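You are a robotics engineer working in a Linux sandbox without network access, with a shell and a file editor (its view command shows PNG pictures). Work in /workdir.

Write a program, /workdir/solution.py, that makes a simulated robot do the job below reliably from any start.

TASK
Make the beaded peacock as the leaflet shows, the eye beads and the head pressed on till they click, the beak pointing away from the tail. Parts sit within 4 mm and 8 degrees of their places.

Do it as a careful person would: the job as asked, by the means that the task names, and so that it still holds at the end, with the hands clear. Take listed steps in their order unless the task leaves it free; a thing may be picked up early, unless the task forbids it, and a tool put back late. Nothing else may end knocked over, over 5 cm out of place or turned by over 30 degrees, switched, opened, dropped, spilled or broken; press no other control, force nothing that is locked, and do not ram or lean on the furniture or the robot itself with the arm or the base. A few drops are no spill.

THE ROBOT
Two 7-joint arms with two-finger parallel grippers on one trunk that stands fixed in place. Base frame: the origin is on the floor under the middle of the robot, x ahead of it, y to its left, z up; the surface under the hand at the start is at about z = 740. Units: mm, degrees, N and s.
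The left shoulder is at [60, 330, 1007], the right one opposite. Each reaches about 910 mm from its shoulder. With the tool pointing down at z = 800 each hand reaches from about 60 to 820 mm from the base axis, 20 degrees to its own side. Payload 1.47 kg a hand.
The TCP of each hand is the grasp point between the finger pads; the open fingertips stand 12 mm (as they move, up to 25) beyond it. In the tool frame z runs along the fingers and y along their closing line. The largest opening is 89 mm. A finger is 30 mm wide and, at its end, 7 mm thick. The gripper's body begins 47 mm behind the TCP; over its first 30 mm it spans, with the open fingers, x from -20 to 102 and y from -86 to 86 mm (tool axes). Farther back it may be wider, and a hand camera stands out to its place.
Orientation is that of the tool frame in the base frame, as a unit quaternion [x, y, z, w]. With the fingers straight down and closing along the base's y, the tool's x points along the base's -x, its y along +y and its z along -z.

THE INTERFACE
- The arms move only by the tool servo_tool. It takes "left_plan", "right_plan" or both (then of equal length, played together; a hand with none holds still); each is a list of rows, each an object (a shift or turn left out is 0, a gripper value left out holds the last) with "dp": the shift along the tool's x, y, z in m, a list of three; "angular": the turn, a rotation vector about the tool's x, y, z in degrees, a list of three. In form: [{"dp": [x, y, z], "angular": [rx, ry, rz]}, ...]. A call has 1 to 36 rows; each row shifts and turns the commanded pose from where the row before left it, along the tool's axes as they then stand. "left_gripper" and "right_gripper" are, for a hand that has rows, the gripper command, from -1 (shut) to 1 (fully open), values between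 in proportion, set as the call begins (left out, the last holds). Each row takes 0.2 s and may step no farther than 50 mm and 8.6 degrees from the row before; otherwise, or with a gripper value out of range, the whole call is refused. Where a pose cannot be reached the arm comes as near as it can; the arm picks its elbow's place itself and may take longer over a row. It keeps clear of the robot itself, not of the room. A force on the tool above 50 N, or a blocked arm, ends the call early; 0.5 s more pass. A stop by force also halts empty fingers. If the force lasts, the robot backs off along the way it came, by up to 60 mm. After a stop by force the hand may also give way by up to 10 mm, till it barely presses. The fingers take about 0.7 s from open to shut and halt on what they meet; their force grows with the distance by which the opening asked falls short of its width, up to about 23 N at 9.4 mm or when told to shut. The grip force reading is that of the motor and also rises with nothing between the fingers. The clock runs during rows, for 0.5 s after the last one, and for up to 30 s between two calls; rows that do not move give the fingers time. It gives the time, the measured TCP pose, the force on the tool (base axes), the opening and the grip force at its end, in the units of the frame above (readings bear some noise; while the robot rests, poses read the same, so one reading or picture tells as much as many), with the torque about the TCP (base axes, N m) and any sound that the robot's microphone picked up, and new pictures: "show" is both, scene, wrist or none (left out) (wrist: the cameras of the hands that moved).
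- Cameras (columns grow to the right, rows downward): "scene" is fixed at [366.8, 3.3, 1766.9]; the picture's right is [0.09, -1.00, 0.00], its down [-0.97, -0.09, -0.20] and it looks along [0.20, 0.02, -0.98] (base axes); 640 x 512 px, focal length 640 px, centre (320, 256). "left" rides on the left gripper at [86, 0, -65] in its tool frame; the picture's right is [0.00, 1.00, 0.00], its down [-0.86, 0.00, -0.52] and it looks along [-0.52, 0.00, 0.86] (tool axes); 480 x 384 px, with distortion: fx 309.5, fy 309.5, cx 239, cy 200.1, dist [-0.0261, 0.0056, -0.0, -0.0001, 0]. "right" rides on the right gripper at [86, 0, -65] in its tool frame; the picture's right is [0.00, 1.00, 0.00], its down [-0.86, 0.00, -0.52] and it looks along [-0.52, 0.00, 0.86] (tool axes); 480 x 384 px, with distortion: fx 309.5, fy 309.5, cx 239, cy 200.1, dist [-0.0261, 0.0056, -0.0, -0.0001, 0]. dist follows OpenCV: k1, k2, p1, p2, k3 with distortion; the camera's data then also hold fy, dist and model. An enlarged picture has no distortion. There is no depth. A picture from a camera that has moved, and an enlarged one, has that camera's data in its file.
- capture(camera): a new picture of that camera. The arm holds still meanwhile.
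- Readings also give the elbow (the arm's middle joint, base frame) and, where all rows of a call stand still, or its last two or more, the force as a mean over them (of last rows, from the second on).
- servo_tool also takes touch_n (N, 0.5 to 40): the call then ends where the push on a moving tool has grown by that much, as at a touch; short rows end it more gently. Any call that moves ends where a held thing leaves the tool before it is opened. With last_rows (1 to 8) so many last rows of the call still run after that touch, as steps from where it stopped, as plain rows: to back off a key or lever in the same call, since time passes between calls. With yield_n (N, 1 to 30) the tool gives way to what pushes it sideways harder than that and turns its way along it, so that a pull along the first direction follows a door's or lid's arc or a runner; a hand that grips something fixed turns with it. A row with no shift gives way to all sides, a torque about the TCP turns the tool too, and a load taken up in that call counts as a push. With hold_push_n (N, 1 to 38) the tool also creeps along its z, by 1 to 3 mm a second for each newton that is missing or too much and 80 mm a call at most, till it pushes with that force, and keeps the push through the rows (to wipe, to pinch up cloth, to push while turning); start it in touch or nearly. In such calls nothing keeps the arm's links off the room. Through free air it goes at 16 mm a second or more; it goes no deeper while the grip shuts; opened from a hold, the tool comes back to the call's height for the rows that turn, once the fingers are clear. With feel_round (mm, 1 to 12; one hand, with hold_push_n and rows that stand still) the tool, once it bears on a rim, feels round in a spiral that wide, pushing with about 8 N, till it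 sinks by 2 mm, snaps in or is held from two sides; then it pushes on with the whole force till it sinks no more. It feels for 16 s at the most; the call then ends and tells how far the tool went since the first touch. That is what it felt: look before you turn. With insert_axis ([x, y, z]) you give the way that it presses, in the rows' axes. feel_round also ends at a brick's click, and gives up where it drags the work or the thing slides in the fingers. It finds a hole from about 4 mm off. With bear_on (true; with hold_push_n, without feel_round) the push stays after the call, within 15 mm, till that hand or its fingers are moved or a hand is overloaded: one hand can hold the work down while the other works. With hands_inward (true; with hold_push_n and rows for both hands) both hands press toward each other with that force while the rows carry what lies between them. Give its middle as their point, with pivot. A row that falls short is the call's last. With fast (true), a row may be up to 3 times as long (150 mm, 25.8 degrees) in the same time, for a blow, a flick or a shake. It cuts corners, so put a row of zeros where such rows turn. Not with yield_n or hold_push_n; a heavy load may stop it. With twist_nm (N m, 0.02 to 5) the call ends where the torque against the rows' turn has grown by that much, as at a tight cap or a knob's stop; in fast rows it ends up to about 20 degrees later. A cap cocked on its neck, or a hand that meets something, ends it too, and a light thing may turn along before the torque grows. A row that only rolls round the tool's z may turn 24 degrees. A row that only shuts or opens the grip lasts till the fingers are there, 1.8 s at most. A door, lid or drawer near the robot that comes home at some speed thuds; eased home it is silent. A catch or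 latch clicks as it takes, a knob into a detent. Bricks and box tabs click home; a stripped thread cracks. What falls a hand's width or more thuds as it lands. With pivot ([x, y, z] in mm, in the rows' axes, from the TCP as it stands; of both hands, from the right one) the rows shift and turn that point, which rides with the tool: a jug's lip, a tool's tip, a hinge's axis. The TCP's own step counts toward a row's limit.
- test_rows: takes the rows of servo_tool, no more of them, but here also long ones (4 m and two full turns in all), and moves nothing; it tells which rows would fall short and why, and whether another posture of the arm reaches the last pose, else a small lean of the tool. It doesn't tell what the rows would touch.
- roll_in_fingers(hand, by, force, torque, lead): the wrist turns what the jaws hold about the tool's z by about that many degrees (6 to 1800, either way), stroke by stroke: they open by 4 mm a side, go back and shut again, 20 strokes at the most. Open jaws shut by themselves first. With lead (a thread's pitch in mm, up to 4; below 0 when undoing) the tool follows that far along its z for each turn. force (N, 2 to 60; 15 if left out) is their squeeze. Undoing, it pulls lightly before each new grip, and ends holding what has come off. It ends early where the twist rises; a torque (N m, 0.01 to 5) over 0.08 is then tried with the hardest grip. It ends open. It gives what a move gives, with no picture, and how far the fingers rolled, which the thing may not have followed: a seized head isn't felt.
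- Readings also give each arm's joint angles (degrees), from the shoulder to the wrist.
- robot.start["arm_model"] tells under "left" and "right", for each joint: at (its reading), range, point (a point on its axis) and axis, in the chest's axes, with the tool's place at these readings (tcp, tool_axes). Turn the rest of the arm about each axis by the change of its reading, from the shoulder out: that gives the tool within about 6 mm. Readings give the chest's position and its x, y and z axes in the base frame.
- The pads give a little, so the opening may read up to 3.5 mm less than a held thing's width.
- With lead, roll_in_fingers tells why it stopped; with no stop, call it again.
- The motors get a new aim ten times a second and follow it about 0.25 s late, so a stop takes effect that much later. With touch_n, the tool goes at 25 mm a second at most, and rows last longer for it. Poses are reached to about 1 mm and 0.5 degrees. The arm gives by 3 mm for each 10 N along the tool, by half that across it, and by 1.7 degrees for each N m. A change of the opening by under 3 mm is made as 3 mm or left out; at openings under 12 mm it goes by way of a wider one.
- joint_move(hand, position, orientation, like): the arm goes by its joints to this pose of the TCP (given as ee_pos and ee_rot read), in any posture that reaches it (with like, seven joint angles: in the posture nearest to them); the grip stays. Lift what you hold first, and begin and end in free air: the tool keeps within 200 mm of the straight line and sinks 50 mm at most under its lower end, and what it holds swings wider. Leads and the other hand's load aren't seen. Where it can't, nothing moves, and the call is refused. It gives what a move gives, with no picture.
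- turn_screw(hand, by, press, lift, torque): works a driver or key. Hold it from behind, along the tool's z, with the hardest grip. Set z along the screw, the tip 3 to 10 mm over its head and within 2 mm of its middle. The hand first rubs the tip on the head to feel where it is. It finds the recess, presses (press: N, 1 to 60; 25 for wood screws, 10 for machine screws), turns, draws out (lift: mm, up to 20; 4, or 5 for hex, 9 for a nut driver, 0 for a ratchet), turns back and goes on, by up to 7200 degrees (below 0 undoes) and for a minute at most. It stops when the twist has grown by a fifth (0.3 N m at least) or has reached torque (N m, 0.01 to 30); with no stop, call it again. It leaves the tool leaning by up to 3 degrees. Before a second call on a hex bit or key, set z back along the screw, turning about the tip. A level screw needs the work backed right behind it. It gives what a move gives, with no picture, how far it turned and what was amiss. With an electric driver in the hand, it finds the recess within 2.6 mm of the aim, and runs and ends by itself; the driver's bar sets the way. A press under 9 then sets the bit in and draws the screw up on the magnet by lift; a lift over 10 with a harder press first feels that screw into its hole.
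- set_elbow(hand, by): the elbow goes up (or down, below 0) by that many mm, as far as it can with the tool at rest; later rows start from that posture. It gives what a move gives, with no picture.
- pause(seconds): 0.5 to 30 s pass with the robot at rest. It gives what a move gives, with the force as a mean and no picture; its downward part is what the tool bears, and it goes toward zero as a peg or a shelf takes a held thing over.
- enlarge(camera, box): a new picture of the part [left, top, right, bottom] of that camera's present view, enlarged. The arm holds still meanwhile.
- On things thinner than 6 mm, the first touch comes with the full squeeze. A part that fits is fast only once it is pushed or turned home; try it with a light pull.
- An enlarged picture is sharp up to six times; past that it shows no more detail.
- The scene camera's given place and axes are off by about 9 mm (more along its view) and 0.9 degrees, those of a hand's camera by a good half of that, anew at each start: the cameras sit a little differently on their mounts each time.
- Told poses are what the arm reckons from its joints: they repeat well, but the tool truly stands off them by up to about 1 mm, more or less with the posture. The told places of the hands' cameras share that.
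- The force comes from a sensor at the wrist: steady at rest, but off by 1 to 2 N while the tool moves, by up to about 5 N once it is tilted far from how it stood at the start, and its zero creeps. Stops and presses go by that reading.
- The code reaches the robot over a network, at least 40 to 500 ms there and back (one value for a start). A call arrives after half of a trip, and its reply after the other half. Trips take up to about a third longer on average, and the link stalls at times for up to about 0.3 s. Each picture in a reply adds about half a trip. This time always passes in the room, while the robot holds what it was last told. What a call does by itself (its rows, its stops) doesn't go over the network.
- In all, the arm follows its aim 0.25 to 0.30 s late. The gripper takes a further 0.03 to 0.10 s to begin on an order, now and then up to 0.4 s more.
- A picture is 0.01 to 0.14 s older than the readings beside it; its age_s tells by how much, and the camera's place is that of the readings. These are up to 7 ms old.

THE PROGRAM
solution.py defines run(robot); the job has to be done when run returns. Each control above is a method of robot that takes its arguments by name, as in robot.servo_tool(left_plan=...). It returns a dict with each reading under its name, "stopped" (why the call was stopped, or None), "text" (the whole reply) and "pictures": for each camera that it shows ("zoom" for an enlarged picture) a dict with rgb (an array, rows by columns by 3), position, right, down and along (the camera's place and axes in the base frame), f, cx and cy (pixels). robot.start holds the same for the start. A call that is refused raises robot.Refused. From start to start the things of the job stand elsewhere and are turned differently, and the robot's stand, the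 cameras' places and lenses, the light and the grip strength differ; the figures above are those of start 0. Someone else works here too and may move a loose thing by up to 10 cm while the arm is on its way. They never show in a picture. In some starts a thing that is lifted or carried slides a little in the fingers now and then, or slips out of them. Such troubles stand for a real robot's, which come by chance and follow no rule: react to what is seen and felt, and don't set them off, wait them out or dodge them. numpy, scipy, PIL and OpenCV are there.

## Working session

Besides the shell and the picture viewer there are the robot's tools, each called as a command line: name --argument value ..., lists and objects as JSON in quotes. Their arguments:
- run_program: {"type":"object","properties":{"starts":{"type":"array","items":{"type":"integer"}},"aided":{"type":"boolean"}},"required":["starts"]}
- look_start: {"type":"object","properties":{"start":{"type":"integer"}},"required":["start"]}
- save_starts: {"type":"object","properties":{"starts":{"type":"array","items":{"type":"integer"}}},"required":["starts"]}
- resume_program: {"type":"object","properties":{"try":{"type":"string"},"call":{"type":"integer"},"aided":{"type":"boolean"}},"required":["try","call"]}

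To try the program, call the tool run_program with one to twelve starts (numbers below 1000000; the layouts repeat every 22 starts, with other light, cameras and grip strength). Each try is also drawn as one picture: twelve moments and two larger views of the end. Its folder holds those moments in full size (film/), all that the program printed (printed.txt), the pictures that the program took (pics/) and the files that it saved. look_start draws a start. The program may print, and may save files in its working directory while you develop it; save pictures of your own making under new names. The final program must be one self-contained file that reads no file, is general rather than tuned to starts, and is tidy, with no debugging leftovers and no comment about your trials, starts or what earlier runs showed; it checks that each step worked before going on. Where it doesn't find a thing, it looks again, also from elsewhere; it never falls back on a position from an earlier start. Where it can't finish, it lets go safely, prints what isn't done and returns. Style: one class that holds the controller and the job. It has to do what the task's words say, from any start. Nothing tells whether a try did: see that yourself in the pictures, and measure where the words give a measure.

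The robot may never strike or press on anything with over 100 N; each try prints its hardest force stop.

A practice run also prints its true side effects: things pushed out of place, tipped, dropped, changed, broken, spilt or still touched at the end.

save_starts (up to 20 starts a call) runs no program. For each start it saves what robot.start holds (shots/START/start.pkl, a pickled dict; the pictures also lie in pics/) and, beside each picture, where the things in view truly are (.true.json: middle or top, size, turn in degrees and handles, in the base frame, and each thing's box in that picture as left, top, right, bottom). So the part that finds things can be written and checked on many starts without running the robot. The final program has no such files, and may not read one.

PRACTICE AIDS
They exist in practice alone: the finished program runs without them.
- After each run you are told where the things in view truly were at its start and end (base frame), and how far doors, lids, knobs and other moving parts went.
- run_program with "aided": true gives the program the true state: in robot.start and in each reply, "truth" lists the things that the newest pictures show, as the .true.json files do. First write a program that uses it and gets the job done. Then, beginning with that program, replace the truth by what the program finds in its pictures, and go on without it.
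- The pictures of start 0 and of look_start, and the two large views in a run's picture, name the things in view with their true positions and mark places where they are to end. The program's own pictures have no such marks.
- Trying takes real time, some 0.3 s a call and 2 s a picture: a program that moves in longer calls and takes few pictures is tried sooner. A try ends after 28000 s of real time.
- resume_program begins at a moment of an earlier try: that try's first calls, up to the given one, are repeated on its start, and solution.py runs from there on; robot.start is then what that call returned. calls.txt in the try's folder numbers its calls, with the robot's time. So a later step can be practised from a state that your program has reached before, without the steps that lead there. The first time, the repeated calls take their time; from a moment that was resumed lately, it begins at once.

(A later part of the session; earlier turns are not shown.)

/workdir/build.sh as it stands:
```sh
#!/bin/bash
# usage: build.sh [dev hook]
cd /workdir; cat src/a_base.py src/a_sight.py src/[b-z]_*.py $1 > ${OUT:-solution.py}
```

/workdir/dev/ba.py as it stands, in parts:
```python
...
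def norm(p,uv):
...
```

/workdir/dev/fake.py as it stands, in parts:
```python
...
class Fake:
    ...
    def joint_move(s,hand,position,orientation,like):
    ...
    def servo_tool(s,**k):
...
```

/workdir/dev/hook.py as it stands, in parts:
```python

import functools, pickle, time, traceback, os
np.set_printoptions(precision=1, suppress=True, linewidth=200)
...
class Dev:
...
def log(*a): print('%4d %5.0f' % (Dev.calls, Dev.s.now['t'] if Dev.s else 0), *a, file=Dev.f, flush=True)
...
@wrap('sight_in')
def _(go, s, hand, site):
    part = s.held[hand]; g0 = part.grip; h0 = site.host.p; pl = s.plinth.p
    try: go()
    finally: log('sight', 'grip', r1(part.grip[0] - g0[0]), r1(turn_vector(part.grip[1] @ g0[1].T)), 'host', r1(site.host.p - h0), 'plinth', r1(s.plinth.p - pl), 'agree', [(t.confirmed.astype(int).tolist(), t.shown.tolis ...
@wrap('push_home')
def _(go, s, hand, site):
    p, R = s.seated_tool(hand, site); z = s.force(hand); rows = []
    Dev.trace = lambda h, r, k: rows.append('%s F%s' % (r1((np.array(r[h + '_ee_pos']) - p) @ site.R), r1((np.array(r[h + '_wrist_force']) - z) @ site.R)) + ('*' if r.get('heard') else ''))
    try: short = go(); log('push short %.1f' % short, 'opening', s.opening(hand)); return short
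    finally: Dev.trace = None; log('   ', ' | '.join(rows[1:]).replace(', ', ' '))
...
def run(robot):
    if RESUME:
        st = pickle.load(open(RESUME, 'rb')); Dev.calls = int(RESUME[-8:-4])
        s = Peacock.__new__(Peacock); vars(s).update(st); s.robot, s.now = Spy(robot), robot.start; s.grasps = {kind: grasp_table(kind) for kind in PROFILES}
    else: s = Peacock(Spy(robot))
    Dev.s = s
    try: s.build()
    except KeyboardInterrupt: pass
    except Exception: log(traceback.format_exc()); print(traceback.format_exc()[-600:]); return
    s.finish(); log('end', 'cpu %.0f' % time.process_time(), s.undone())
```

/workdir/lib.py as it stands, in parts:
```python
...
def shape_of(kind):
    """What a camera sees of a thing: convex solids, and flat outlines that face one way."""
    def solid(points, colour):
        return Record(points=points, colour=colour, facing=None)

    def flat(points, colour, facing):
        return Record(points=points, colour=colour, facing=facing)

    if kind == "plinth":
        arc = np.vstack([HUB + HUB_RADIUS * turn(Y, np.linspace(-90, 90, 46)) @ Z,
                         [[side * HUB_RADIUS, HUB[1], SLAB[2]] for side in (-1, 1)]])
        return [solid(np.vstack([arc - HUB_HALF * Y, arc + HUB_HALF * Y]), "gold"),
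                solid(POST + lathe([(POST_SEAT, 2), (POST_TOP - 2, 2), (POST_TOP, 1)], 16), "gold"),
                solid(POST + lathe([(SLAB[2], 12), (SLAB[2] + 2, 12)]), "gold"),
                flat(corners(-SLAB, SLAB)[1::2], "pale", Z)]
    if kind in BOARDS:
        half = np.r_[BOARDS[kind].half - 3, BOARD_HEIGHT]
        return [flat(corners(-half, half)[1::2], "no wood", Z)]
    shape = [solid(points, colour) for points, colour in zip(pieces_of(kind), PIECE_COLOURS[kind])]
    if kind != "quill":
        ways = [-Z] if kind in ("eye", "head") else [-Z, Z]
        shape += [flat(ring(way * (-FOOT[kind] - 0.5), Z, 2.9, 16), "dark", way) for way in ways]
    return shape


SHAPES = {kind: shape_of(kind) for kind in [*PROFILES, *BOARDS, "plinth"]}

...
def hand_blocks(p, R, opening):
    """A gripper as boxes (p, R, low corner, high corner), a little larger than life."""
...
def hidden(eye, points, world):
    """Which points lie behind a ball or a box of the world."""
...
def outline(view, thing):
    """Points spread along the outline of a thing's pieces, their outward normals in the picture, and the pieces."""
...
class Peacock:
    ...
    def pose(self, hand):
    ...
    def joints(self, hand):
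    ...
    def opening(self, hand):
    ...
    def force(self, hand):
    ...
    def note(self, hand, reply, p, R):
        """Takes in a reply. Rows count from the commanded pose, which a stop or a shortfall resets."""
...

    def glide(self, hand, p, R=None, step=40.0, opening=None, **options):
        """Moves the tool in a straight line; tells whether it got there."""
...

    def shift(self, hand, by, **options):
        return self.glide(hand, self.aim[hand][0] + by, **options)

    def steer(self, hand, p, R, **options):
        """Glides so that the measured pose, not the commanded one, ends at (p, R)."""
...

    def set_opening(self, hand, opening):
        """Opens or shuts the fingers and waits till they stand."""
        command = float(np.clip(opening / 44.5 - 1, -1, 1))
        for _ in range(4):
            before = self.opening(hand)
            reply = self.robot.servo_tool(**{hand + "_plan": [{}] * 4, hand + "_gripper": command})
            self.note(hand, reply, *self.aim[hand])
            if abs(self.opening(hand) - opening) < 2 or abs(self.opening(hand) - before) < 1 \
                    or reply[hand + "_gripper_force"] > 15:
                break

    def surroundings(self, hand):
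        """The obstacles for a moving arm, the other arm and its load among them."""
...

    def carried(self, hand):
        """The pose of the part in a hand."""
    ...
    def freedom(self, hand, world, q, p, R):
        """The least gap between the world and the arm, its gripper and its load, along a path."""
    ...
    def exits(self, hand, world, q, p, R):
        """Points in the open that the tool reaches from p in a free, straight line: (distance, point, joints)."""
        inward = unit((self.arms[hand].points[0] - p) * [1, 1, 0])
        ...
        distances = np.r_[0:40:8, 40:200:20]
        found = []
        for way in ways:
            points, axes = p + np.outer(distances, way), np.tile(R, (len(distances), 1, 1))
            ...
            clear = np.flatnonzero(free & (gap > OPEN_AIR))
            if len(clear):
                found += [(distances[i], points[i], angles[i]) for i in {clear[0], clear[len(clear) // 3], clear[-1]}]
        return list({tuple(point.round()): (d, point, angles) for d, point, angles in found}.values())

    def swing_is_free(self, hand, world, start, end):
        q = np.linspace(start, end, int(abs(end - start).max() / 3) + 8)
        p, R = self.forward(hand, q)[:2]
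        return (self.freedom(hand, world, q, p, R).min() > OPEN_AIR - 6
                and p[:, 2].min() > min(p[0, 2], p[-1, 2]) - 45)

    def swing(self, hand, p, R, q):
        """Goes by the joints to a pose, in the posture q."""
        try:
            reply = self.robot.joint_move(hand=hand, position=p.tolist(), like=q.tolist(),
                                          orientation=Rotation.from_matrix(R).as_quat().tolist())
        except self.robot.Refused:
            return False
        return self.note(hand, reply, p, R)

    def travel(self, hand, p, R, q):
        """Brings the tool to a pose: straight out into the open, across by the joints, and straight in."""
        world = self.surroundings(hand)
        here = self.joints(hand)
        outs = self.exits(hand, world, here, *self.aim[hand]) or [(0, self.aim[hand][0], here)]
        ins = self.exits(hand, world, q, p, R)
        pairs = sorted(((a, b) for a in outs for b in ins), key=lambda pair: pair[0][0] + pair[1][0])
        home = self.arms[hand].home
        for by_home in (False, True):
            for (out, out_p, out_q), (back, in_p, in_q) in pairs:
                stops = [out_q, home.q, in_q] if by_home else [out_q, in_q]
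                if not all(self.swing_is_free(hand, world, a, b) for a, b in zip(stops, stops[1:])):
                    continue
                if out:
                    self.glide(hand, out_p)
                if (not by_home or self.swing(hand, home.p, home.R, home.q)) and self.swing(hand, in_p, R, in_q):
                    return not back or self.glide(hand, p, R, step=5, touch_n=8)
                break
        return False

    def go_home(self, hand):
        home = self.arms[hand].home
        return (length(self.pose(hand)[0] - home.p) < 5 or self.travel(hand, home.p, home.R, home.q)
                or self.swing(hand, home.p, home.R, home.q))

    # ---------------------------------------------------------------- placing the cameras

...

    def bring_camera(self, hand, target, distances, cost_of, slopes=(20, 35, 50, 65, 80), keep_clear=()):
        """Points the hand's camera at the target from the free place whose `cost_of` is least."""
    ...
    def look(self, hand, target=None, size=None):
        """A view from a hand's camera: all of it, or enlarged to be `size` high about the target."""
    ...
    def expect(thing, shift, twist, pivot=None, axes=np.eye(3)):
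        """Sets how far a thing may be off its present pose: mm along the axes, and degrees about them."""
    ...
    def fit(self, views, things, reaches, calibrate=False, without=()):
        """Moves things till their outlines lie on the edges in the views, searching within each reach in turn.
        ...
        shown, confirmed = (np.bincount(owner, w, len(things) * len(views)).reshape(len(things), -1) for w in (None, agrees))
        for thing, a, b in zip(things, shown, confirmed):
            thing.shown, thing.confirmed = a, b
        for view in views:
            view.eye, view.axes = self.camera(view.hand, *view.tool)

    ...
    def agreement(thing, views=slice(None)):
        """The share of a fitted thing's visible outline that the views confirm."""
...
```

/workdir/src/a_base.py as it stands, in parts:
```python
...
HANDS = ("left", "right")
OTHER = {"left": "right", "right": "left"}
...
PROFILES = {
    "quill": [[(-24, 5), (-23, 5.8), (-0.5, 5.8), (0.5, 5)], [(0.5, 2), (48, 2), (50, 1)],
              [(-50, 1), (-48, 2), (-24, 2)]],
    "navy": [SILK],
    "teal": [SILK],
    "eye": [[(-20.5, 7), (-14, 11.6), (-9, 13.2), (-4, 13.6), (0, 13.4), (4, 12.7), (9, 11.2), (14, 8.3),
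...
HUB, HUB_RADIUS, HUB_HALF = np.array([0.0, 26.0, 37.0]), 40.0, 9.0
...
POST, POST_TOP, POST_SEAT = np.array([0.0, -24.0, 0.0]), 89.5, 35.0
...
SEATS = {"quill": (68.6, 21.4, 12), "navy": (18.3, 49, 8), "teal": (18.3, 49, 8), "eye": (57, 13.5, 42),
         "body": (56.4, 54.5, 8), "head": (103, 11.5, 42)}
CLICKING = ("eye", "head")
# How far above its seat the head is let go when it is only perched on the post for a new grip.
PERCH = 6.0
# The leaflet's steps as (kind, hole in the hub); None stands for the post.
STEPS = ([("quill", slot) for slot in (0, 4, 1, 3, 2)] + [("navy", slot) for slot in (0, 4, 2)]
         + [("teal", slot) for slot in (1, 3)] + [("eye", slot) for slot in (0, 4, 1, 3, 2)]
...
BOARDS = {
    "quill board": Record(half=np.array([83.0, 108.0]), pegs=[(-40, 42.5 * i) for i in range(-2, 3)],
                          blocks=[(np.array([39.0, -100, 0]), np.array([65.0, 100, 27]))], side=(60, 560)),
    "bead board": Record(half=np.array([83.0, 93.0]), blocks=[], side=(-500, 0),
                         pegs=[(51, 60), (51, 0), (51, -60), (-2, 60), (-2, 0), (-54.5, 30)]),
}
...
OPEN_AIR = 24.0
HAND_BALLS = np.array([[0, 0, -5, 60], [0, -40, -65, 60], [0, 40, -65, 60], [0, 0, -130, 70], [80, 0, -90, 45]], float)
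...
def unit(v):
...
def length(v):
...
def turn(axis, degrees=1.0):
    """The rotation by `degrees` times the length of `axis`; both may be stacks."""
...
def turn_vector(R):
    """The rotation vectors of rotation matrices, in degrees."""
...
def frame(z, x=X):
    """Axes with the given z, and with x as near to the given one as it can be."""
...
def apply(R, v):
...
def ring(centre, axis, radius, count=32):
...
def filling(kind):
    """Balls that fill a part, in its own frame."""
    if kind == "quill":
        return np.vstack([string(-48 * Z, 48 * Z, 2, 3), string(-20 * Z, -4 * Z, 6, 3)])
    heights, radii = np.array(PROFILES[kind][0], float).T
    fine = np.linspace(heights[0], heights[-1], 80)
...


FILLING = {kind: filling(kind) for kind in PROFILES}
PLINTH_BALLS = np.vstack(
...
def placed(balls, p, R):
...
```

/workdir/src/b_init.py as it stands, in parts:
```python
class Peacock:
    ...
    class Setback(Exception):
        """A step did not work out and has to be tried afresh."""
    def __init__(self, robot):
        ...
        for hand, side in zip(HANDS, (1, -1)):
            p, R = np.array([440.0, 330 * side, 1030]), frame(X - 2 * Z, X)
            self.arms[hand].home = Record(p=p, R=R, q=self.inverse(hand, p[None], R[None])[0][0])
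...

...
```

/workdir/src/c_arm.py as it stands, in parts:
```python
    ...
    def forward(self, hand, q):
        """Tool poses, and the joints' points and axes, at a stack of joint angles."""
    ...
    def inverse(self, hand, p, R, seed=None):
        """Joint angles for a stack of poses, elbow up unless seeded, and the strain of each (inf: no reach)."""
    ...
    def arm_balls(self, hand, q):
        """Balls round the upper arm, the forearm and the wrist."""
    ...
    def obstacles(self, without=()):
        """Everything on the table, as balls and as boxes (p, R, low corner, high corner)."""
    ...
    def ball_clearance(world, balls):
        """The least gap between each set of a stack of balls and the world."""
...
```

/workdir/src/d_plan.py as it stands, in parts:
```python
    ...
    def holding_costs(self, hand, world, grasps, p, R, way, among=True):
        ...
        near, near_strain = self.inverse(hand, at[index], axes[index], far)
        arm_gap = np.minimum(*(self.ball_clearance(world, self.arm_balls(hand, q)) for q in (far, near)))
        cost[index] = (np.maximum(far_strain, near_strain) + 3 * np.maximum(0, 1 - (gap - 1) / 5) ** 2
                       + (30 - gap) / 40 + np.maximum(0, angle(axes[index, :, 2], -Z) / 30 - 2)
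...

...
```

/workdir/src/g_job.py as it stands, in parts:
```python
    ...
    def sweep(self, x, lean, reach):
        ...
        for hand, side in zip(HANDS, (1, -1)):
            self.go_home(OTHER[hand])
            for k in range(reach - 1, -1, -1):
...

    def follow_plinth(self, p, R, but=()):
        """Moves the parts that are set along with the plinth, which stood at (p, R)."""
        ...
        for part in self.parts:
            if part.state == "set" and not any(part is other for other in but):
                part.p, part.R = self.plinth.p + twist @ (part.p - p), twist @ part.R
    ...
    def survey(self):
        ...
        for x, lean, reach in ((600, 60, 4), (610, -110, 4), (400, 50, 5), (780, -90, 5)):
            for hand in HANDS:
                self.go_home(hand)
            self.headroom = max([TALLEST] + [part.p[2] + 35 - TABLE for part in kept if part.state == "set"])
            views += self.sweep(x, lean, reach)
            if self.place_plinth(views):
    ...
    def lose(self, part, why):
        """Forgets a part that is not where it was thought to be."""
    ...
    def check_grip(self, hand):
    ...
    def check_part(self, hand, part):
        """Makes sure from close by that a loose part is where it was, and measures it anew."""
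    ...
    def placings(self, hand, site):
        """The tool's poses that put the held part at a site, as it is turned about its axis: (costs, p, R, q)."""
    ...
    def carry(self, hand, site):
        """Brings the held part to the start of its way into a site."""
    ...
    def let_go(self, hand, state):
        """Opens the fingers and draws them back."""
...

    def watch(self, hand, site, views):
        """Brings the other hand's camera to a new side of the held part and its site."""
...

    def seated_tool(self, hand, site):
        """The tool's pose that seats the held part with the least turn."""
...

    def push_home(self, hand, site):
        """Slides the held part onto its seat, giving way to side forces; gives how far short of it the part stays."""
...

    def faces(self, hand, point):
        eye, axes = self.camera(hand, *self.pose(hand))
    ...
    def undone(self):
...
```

View /workdir/v/s.png

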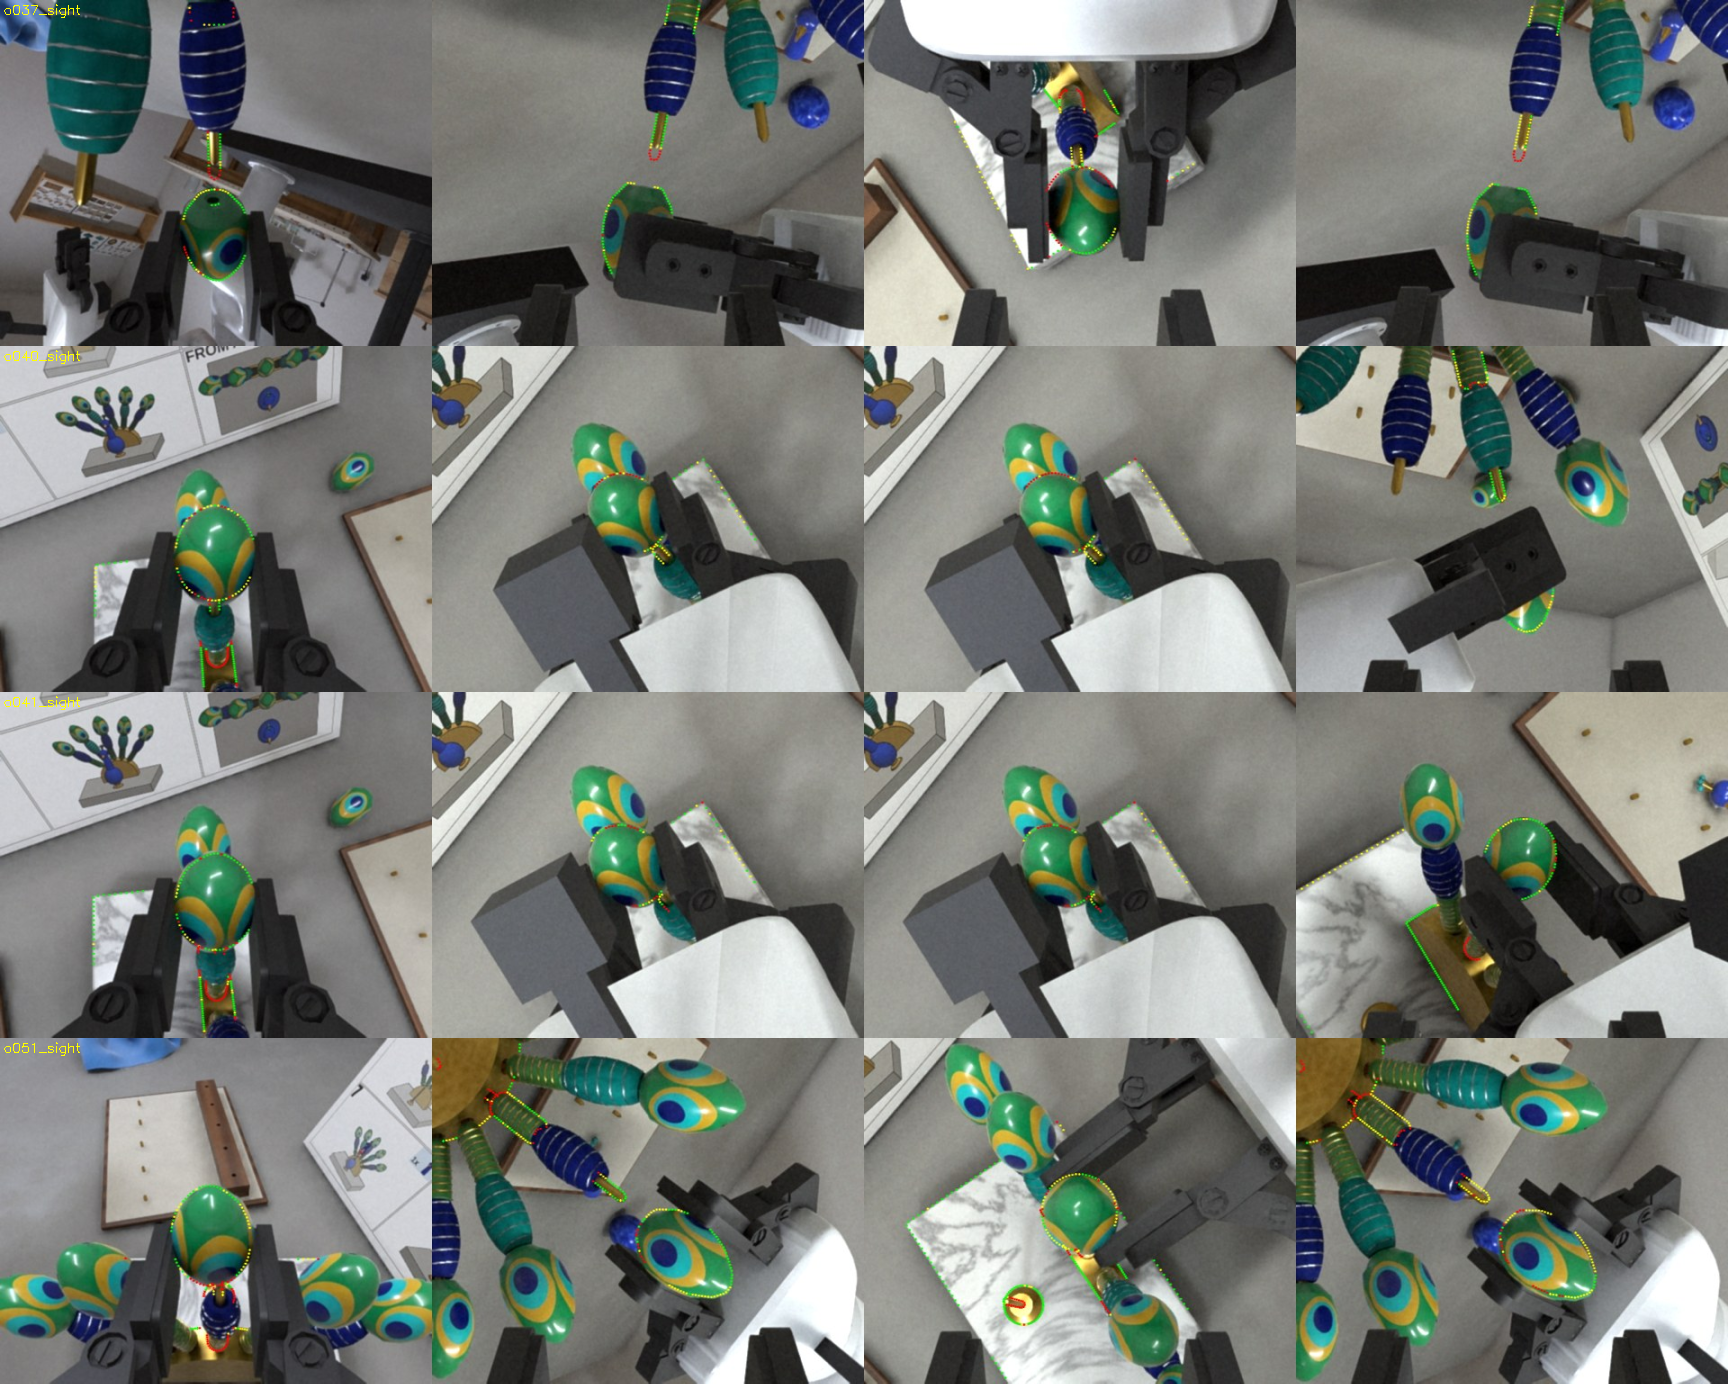

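```bash
cd /workdir; python3 - <<'EOF'
def sub(f,a,b):
    s=open(f).read();assert s.count(a)==1,(f,a,s.count(a));open(f,'w').write(s.replace(a,b))
def between(f,a,b,new):
    s=open(f).read();i=s.index(a);j=s.index(b,i) if b else len(s);open(f,'w').write(s[:i]+new+s[j:])
A='src/a_base.py';S='src/a_sight.py';B='src/b_init.py';C='src/c_arm.py';D='src/d_plan.py';E='src/e_move.py';F='src/f_see.py';G='src/g_job.py'
# feathers: a quill with its beads as one thing
sub(A,'CLICKING = ("eye", "head")\n','''CLICKING = ("eye", "head")
# A feather is a quill with the beads that it has so far; this is how far each lies along it.
FEATHERS = ("quill navy", "quill teal", "quill navy eye", "quill teal eye")
ALONG = {"quill": 0.0, **{kind: SEATS[kind][0] for kind in ("navy", "teal", "eye")}}
''')
sub(A,'''    """Balls that fill a part, in its own frame."""
''','''    """Balls that fill a part, in its own frame."""
    if kind in FEATHERS:
        return np.vstack([filling(name) + [0, 0, ALONG[name], 0] for name in kind.split()])
''')
sub(A,'FILLING = {kind: filling(kind) for kind in PROFILES}','FILLING = {kind: filling(kind) for kind in [*PROFILES, *FEATHERS]}')
sub(S,'''    if kind in BOARDS:
        half =''','''    if kind in FEATHERS:
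        return [solid(piece.points + ALONG[name] * Z, piece.colour) for name in kind.split()
                for piece in shape_of(name) if piece.facing is None]
    if kind in BOARDS:
        half =''')
sub(S,'for kind in [*PROFILES, *BOARDS, "plinth"]}','for kind in [*PROFILES, *FEATHERS, *BOARDS, "plinth"]}')
sub(B,'np.array([440.0, 330 * side, 1030])','np.array([430.0, 420 * side, 1030])')
# the other arm at home is in the way of a plan
sub(D,'''        arm_gap = np.minimum(*(self.ball_clearance(world, self.arm_balls(hand, q)) for q in (far, near)))
''','''        parked = self.arms[OTHER[hand]].home
        parked = np.vstack([self.arm_balls(OTHER[hand], parked.q[None])[0], placed(HAND_BALLS, parked.p, parked.R)])
        world = Record(balls=np.vstack([world.balls, parked + [0, 0, 0, 30]]), boxes=world.boxes)
        arm_gap = np.minimum(*(self.ball_clearance(world, self.arm_balls(hand, q)) for q in (far, near)))
''')
between(E,'    def glide(','    def shift(','''    def follow(self, hand, points, turns, opening=None, **options):
        """Moves the tool through a row of poses; tells whether it got to the last."""
        start, axes = self.aim[hand]
        before = np.vstack([axes[None], turns[:-1]]).transpose(0, 2, 1)
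        shifts, swings = apply(before, np.diff(points, axis=0, prepend=[start])) / 1000, turn_vector(before @ turns)
        options[hand + "_plan"] = [{"dp": dp.tolist(), "angular": swing.tolist()} for dp, swing in zip(shifts, swings)]
        if opening is not None:
            options[hand + "_gripper"] = float(np.clip(opening / 44.5 - 1, -1, 1))
        try:
            return self.note(hand, self.robot.servo_tool(**options), points[-1], turns[-1])
        except self.robot.Refused:
            return False

    def glide(self, hand, p, R=None, step=40.0, **options):
        """Moves the tool in a straight line, by about `step` a row."""
        start, axes = self.aim[hand]
        swing = turn_vector(axes.T @ (axes if R is None else R))
        count = int(np.clip(np.ceil(max(length(p - start) / step, length(swing) / 7)), 1, 36))
        shares = np.arange(1, count + 1)[:, None] / count
        return self.follow(hand, start + shares * (p - start), axes @ turn(shares * swing), **options)

''')
between(E,'    def set_opening(','    def surroundings(','''    def set_opening(self, hand, opening):
        """Opens or shuts the fingers and waits till they stand."""
        for _ in range(4):
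            before = self.opening(hand)
            self.follow(hand, *(np.array([value] * 4) for value in self.aim[hand]), opening=opening)
            if (abs(self.opening(hand) - opening) < 2 or abs(self.opening(hand) - before) < 1
                    or self.now[hand + "_gripper_force"] > 15):
                break

''')
between(E,'    def swing_is_free(','    # ---------------------------------------------------------------- placing the cameras','''    def swing_is_free(self, hand, world, start, end):
        """Whether the straight way between two postures stays in the open, or at least makes for it."""
        q = np.linspace(start, end, int(abs(end - start).max() / 3) + 8)
        p, R = self.forward(hand, q)[:2]
        gap = self.freedom(hand, world, q, p, R)
        return (gap > np.minimum(OPEN_AIR - 6, gap[0] - 1 + 0.2 * length(p - p[0]))).all()

    def detours(self, hand, start, end):
        """Postures to go by on the way between two others: home, and places above and short of the straight way."""
        q = start + np.repeat([0.5, 0.25, 0.75, 0, 1], 6)[:, None] * (end - start)
        p, R = self.forward(hand, q)[:2]
        inward = unit((self.arms[hand].points[0] - p) * [1, 1, 0])
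        up, back = np.tile([(70, 0), (70, 80), (0, 120), (150, 0), (150, 120), (80, 200)], (5, 1)).T[..., None]
        q, strain = self.inverse(hand, p + up * Z + back * inward, R, q)
        return [*q[np.isfinite(strain)], self.arms[hand].home.q]

    def swing(self, hand, q):
        """Goes straight by the joints to a posture, in stages so short that the arm keeps to that way."""
        start = self.joints(hand)
        stages = np.linspace(start, q, int(abs(q - start).max() / 70) + 2)
        for last, stage in zip(stages, stages[1:]):
            p, R = self.forward(hand, np.linspace(last, stage, 37)[1:])[:2]
            try:
                reply = self.robot.joint_move(hand=hand, position=p[-1].tolist(), like=stage.tolist(),
                                              orientation=Rotation.from_matrix(R[-1]).as_quat().tolist())
                there = self.note(hand, reply, p[-1], R[-1])
            except self.robot.Refused:
                there = self.follow(hand, p, R)
            if not there:
                return False
        return True

    def travel(self, hand, p, R, q):
        """Brings the tool to a pose: straight out into the open, across by the joints, and straight in."""
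        world, here = self.surroundings(hand), self.joints(hand)
        outs = self.exits(hand, world, here, *self.aim[hand]) or [Record(distance=0, q=here)]
        pairs = sorted(((out, into) for out in outs for into in self.exits(hand, world, q, p, R)),
                       key=lambda pair: pair[0].distance + pair[1].distance)
        routes = [(out, [], into) for out, into in pairs[:40]]
        routes += [(out, [via], into) for out, into in pairs[::max(1, len(pairs) // 3)]
                   for via in self.detours(hand, out.q, into.q)]
        for out, vias, into in routes:
            stops = [out.q, *vias, into.q]
            if all(self.swing_is_free(hand, world, a, b) for a, b in zip(stops, stops[1:])):
                return ((not out.distance or self.glide(hand, out.p))
                        and all(self.swing(hand, stop) for stop in stops[1:])
                        and (not into.distance or self.glide(hand, p, R, step=5, touch_n=8)))
        return False

    def go_home(self, hand):
        home = self.arms[hand].home
        return length(self.pose(hand)[0] - home.p) < 5 or self.travel(hand, home.p, home.R, home.q)

    def clear_hands(self, hands=HANDS):
        """Brings hands home; where one is hemmed in, the other gives way and both feel their way up."""
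        for _ in range(3):
            if all([self.go_home(hand) for hand in hands]):
                return
            for hand in HANDS:
                if not self.go_home(hand) and not self.go_home(OTHER[hand]) or not self.go_home(hand):
                    self.shift(hand, 30 * Z - 15 * self.pose(hand)[1][:, 2], step=5, touch_n=6)

''')
sub(E,'''in a free, straight line: (distance, point, joints)."""''','''in a free, straight line."""''')
sub(E,'        found = []\n        for way in ways:','        found = {}\n        for way in ways:')
sub(E,'''            if len(clear):
                found += [(distances[i], points[i], angles[i]) for i in {clear[0], clear[len(clear) // 3], clear[-1]}]
        return list({tuple(point.round()): (d, point, angles) for d, point, angles in found}.values())''','''            for i in clear[[0, len(clear) // 3, -1]] if len(clear) else []:
                found[tuple(points[i].round())] = Record(distance=distances[i], p=points[i], q=angles[i])
        return list(found.values())''')
s=open(G).read()
s=s.replace("self.go_home(OTHER[hand])","self.clear_hands([OTHER[hand]])")
s=s.replace("            for hand in HANDS:\n                self.go_home(hand)\n","            self.clear_hands()\n")
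open(G,'w').write(s)
between(G,'    def watch(','    def seated_tool(','''    def feather(self, slot):
        """A quill with its beads as one thing, expected upright in its hole."""
        riders, seat = [part for part in self.parts if part.state == "set" and part.slot == slot], self.site("quill", slot)
        riders.sort(key=lambda part: ALONG[part.kind])
        feather = Record(kind=" ".join(part.kind for part in riders), p=seat.p, R=seat.R, riders=riders)
        self.expect(feather, (0.7, 0.7, 0.5), (1.5, 1.5, 0.1), seat.p - 40 * seat.R[:, 2], seat.R)
        return feather

    @staticmethod
    def lean_with(feather):
        """Moves a feather's parts to where it is."""
        for part in feather.riders:
            part.p, part.R = feather.p + ALONG[part.kind] * feather.R[:, 2], feather.R

    def watch(self, hand, site, host, views):
        """Brings the other hand's camera to where it tells the most about how the held part stands to its site."""
        p, R = self.pose(hand)
        tools, turns = np.array([p, p - site.way, p - site.way - 40 * R[:, 2]]), np.tile(R, (3, 1, 1))
        arm = self.arm_balls(hand, self.inverse(hand, tools, turns, self.joints(hand))[0])
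        part, world = self.held[hand], self.obstacles()
        balls = [world.balls[world.balls[:, 3] > 1], arm[0] - [0, 0, 0, 10], placed(FILLING[part.kind], part.p, part.R)]
        world = Record(balls=np.vstack(balls), boxes=world.boxes + hand_blocks(p, R, self.opening(hand)))

        def knowledge(eye):
            view, doubt = Record(eye=eye, axes=frame(site.mouth - eye), f=700.0, centre=np.zeros(2)), 0.04 * np.eye(3)
            for thing, known in ((part, 0.6), (host, 0.1)):
                points, normals, _ = outline(view, thing)
                ways = normals[(length(points - site.mouth) < 55) & ~hidden(eye, points, world)] @ view.axes[:, :2].T
                doubt = doubt + np.linalg.inv(0.5 * ways.T @ ways + known * np.eye(3))
            return site.R.T @ np.linalg.inv(doubt) @ site.R

        def cost_of(eyes):
            known = np.diag([0.1, 0.1, 1]) + sum(knowledge(view.eye) for view in views)
            doubt = np.linalg.inv([known + knowledge(eye) for eye in eyes[:len(eyes) // 3]] * 3)
            return 5 * np.sqrt(doubt[:, 0, 0] + doubt[:, 1, 1]) + length(eyes - site.mouth) / 200

        return self.bring_camera(OTHER[hand], site.mouth + 5 * unit(site.way), (250, 320, 400), cost_of,
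                                 keep_clear=[*arm, *placed(HAND_BALLS, tools, turns)])

    def sight_in(self, hand, slot):
        """Measures the held part and the thing that takes it in the same pictures, from several sides."""
        part, (p, R) = self.held[hand], self.pose(hand)
        site = self.site(part.kind, slot, part.spin)
        target = site.mouth + 5 * unit(site.way)
        views, (part.p, part.R) = [self.look(hand, target, 130)], self.carried(hand)
        for _ in range(3):
            things = [part] + ([] if slot is None or part.kind == "quill" else [self.feather(slot)]) + [self.plinth]
            host, stand = things[1], (self.plinth.p, self.plinth.R)
            if self.watch(hand, site, host, views):
                views.append(self.look(OTHER[hand], target, 140))
            part.p, part.R = self.carried(hand)
            self.expect(part, (4, 0.8, 4), 6 if part.kind == "head" else (2.5, 7, 2.5), p + R @ part.pinch, R)
            self.expect(self.plinth, (1, 1, 0.2), (0.05, 0.05, 0.7))
            self.fit(views, things, (9, 6, 4, 2.5, 1.5, 1), without=getattr(host, "riders", ()))
            self.follow_plinth(*stand)
            if min(self.agreement(part), self.agreement(host)) > 0.55 and self.doubt(part, host, site) < 0.5:
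                break
        if self.agreement(host) < 0.35:
            self.lose(None, "the peacock is not where it was")
        if self.agreement(part) < 0.35:
            raise self.Setback(f"the {part.kind} is not to be seen in the fingers")
        if host is not self.plinth:
            self.lean_with(host)
        part.grip = (part.p - p) @ R, R.T @ part.R

    @staticmethod
    def doubt(part, host, site):
        """By how much two things that were fitted together may stand off each other, across the mouth of a site."""
        spread = 0
        for thing, sign in ((part, 1), (host, -1)):
            lever = site.mouth - thing.prior.pivot
            spread += sign * np.c_[site.R[:, :2].T @ thing.prior.axes,
                                   np.cross(lever, site.R[:, :2].T) @ thing.prior.axes] @ thing.spread
        return np.linalg.norm(spread)

''')
sub(F,'''        for thing, a, b in zip(things, shown, confirmed):
            thing.shown, thing.confirmed = a, b
''','''        root = np.linalg.cholesky(np.linalg.inv(normal))
        for i, thing in enumerate(things):
            thing.shown, thing.confirmed, thing.spread = shown[i], confirmed[i], root[6 * i:6 * i + 6]
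''')
between(G,'    def push_home(','    def faces(','''    def press(self, hand, p, axis, zero, limit, past):
        """Moves the tool against an axis, giving way to side forces, till it is `past` the point p, pushes with
        `limit`, or something clicks. Gives how far short of p it stays."""
        for _ in range(36):
            short, load = (self.pose(hand)[0] - p) @ axis, self.force(hand) - zero
            push = load @ axis
            if "snap" in self.heard or push > limit or short < 0.8 - past:
                break
            self.check_grip(hand)
            relief = 0.1 * (load - push * axis)
            if push < 2 and short > 6:
                self.shift(hand, relief - short * axis, step=4, touch_n=4)
            if (self.pose(hand)[0] - p) @ axis > short - 1:
                self.shift(hand, relief - (2.5 if push > 6 else 1.6) * axis)
        return (self.pose(hand)[0] - p) @ axis

    def ease(self, hand, axis, zero):
        """Takes the push off."""
        for _ in range(5):
            push = (self.force(hand) - zero) @ axis
            if push > 2:
                self.shift(hand, 0.55 * push * axis)

    def push_home(self, hand, site):
        """Slides the held part onto its seat. Where it meets a rim it is lifted and tried a little to the side.
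        Tells whether it went on, and clicked if it has to."""
        (p, R), axis = self.seated_tool(hand, site), unit(site.way)
        self.steer(hand, p + (site.slide + 8) * axis, R, step=10)
        zero, self.heard = self.force(hand), ""
        for aside in [0 * axis, *ring(0 * axis, axis, 2.4, 6)]:
            self.steer(hand, p + aside + (site.slide + 4) * axis, R, step=3)
            short = self.press(hand, p, axis, zero, 4, 0)
            if short < site.slide - 3.5:
                break
            self.ease(hand, axis, zero)
            self.shift(hand, 4 * axis)
        else:
            return False
        if site.clicks or short > 2.5:
            short = self.press(hand, p, axis, zero, site.limit, 6 * site.clicks)
        self.ease(hand, axis, zero)
        return "snap" in self.heard if site.clicks else short < max(site.slide - 12, 2.5)

    def straighten(self, hand, slot):
        """Moves a held eye bead so that its quill stands in the middle of its play."""
        self.lean_with(self.feather(slot))
        site = self.site("eye", slot)
        p, R = self.seated_tool(hand, site)
        self.steer(hand, p + (self.pose(hand)[0] - p) @ unit(site.way) * unit(site.way), R, step=2)

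    def confirm(self, part, views):
        """Checks that a part sits on its seat. One that hangs above it counts as loose again."""
        site = self.site(part.kind, part.slot)
        axis, spin, trials = site.R[:, 2], part.R[:, 0], []
        pivot = self.plinth.p + self.plinth.R @ (POST if part.slot is None else HUB) + 28 * axis
        for above in np.arange(0, site.slide, 8):
            trial = Record(kind=part.kind, p=site.p + above * axis, R=frame(axis, spin))
            self.expect(trial, (0.7, 0.7, 3), (1.5, 1.5, 10), pivot, trial.R)
            self.fit(views, [trial], (5, 3, 1.5, 1), without=[part])
            trials.append(trial)
            if not above and (trial.shown.sum() < 25 or self.agreement(trial) > 0.6):
                break
        vars(part).update(vars(max(trials, key=self.agreement)))
        if part.shown.sum() >= 25 and self.agreement(part) < 0.3:
            self.lose(part, f"the {part.kind} is not at its place")
        if (part.p - site.p) @ axis > 3.5:
            part.state, part.views = "loose", views
            raise self.Setback(f"the {part.kind} is not home")

    def insert(self, hand, slot):
        """Puts the held part in its place; it stays in the hand if it does not go on."""
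        part = self.held[hand]
        self.carry(hand, self.site(part.kind, slot, part.spin))
        self.sight_in(hand, slot)
        site = self.site(part.kind, slot, part.spin)
        cost, _, turns, _ = self.placings(hand, site)
        if not np.isfinite(cost[length(turn_vector(turns @ self.pose(hand)[1].T)) < 25]).any():
            raise self.Setback(f"the {part.kind} has shifted in the fingers")
        home = self.push_home(hand, site)
        self.check_grip(hand)
        if not home:
            short = (self.carried(hand)[0] - site.p) @ unit(site.way)
            self.shift(hand, site.way - short * unit(site.way), step=8)
            raise self.Setback(f"the {part.kind} did not go on")
        if site.spin:
            self.let_go(hand, "loose")
            part.p = part.p - 1.5 * Z
            return self.check_part(hand, part)
        if part.kind == "eye":
            self.straighten(hand, slot)
        part.slot = slot
        self.let_go(hand, "set")
        views = [self.look(side, site.p, 140) for side in HANDS if self.faces(side, site.p)]
        if views:
            self.confirm(part, views)

''')
sub(G,'''    def follow_plinth(self, p, R, but=()):''','''    def follow_plinth(self, p, R):''')
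sub(G,'''            if part.state == "set" and not any(part is other for other in but):''','''            if part.state == "set":''')
sub(G,'''                pass
            self.go_home(hand)
''','''                pass
        self.clear_hands()
''')
H='dev/hook.py'
sub(H,'''def _(go, s, hand, site):
    part = s.held[hand]; g0''','''def _(go, s, hand, slot):
    part = s.held[hand]; site = s.site(part.kind, slot, part.spin); g0''')
sub(H,"'agree', [(t.confirmed","'doubt %.2f' % s.doubt(*Dev.things[:2], site), [(t.confirmed")
sub(H,"log('push short %.1f' % short, 'opening'","log('push', short, 'opening'")
EOF
grep -n "host" src/d_plan.py; ./build.sh dev/hook.py; OUT=lib.py ./build.sh; python3 -c "import lib"; python3 -c "
import json;print(json.load(open('/workdir/shots/0/pics/000_scene.true.json')))" | cut -c1-600
```

```text
61:        host, (seat, slide, limit) = self.plinth, SEATS[kind]
63:            base, axis = host.p + host.R @ POST, host.R[:, 2]
65:            base, axis = host.p + host.R @ HUB, host.R @ turn(Y, float(HOLE_ANGLES[slot])) @ Z
67:            host = self.part_at("quill", slot)
68:            base, axis = host.p, host.R[:, 2]
72:                      way=(slide + HOVER) * axis, mouth=base + (seat + slide + FOOT[kind]) * axis, host=host,
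{'time_s': 0.0, 'things': [{'name': 'peacock plinth', 'centre': [594.0, -12.0, 785.0], 'size': [170.0, 116.0, 90.0], 'yaw': 174.0, 'tilt': 0, 'foot_top_z': [740.0, 830.0], 'box': [287, 192, 378, 310]}, {'name': 'quill', 'centre': [682.0, 365.0, 799.0], 'size': [12.0, 12.0, 100.0], 'yaw': 90.0, 'tilt': 2, 'foot_top_z': [749.0, 849.0], 'box': [87, 158, 108, 177]}, {'name': 'large navy silk bead', 'centre': [569.0, 157.0, 757.0], 'size': [19.0, 19.0, 34.0], 'yaw': -169.0, 'tilt': 0, 'foot_top_z': [740.0, 774.0], 'box': [220, 249, 232, 262]}, {'name': 'quill', 'centre': [682.0, 323.0, 799.0], 'siz
```

```bash
cd /workdir; python3 - <<'EOF'
def between(f,a,b,new):
    s=open(f).read();i=s.index(a);j=s.index(b,i) if b else len(s);open(f,'w').write(s[:i]+new+s[j:])
between('src/e_move.py','    def clear_hands(','    # ---------------------------------------------------------------- placing the cameras','''    def clear_hands(self, hands=HANDS):
        """Brings hands home. Where one is hemmed in, the other gives way, and then it feels its way up."""
        for attempt in range(4):
            stuck = [hand for hand in hands if not self.go_home(hand)]
            if not stuck:
                return
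            self.go_home(OTHER[stuck[0]])
            if attempt:
                self.shift(stuck[0], 30 * Z - 15 * self.pose(stuck[0])[1][:, 2], step=5, touch_n=6)

''')
s=open('dev/hook.py').read()
s=s.replace("log('end', 'cpu %.0f' % time.process_time(), s.undone())","log('end', 'cpu %.0f' % time.process_time(), 'MB', resource.getrusage(0).ru_maxrss // 1024, s.undone())").replace("import functools,","import resource,")
open('dev/hook.py','w').write(s)
EOF
./build.sh dev/hook.py; free -m
cat > dev/sum.sh <<'EOF'
#!/bin/bash
# usage: sum.sh NNN
for d in /workdir/runs/$1_start*; do echo "## ${d##*/} refused $(grep -c REFUSED $d/log.txt) travel $(grep -c 'TRAVEL F' $d/log.txt) nocam $(grep -c 'NO CAM' $d/log.txt) $(tail -1 $d/log.txt | cut -c1-150)"
grep -e SETBACK -e STOPPED -e Error -e 'no plan' -e "'rest'" -e 'HEARD [^s]' $d/log.txt | cut -c1-170 | head -${2:-12}
echo "   snaps $(grep -o '[0-9.]*\]\*' $d/log.txt | tr -d ']*' | tr '\n' ' ')"; done
EOF
chmod +x dev/sum.sh
```

```text
               total        used        free      shared  buff/cache   available
Mem:            3984         280        3794          13          68        3704
Swap:              0           0           0
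```

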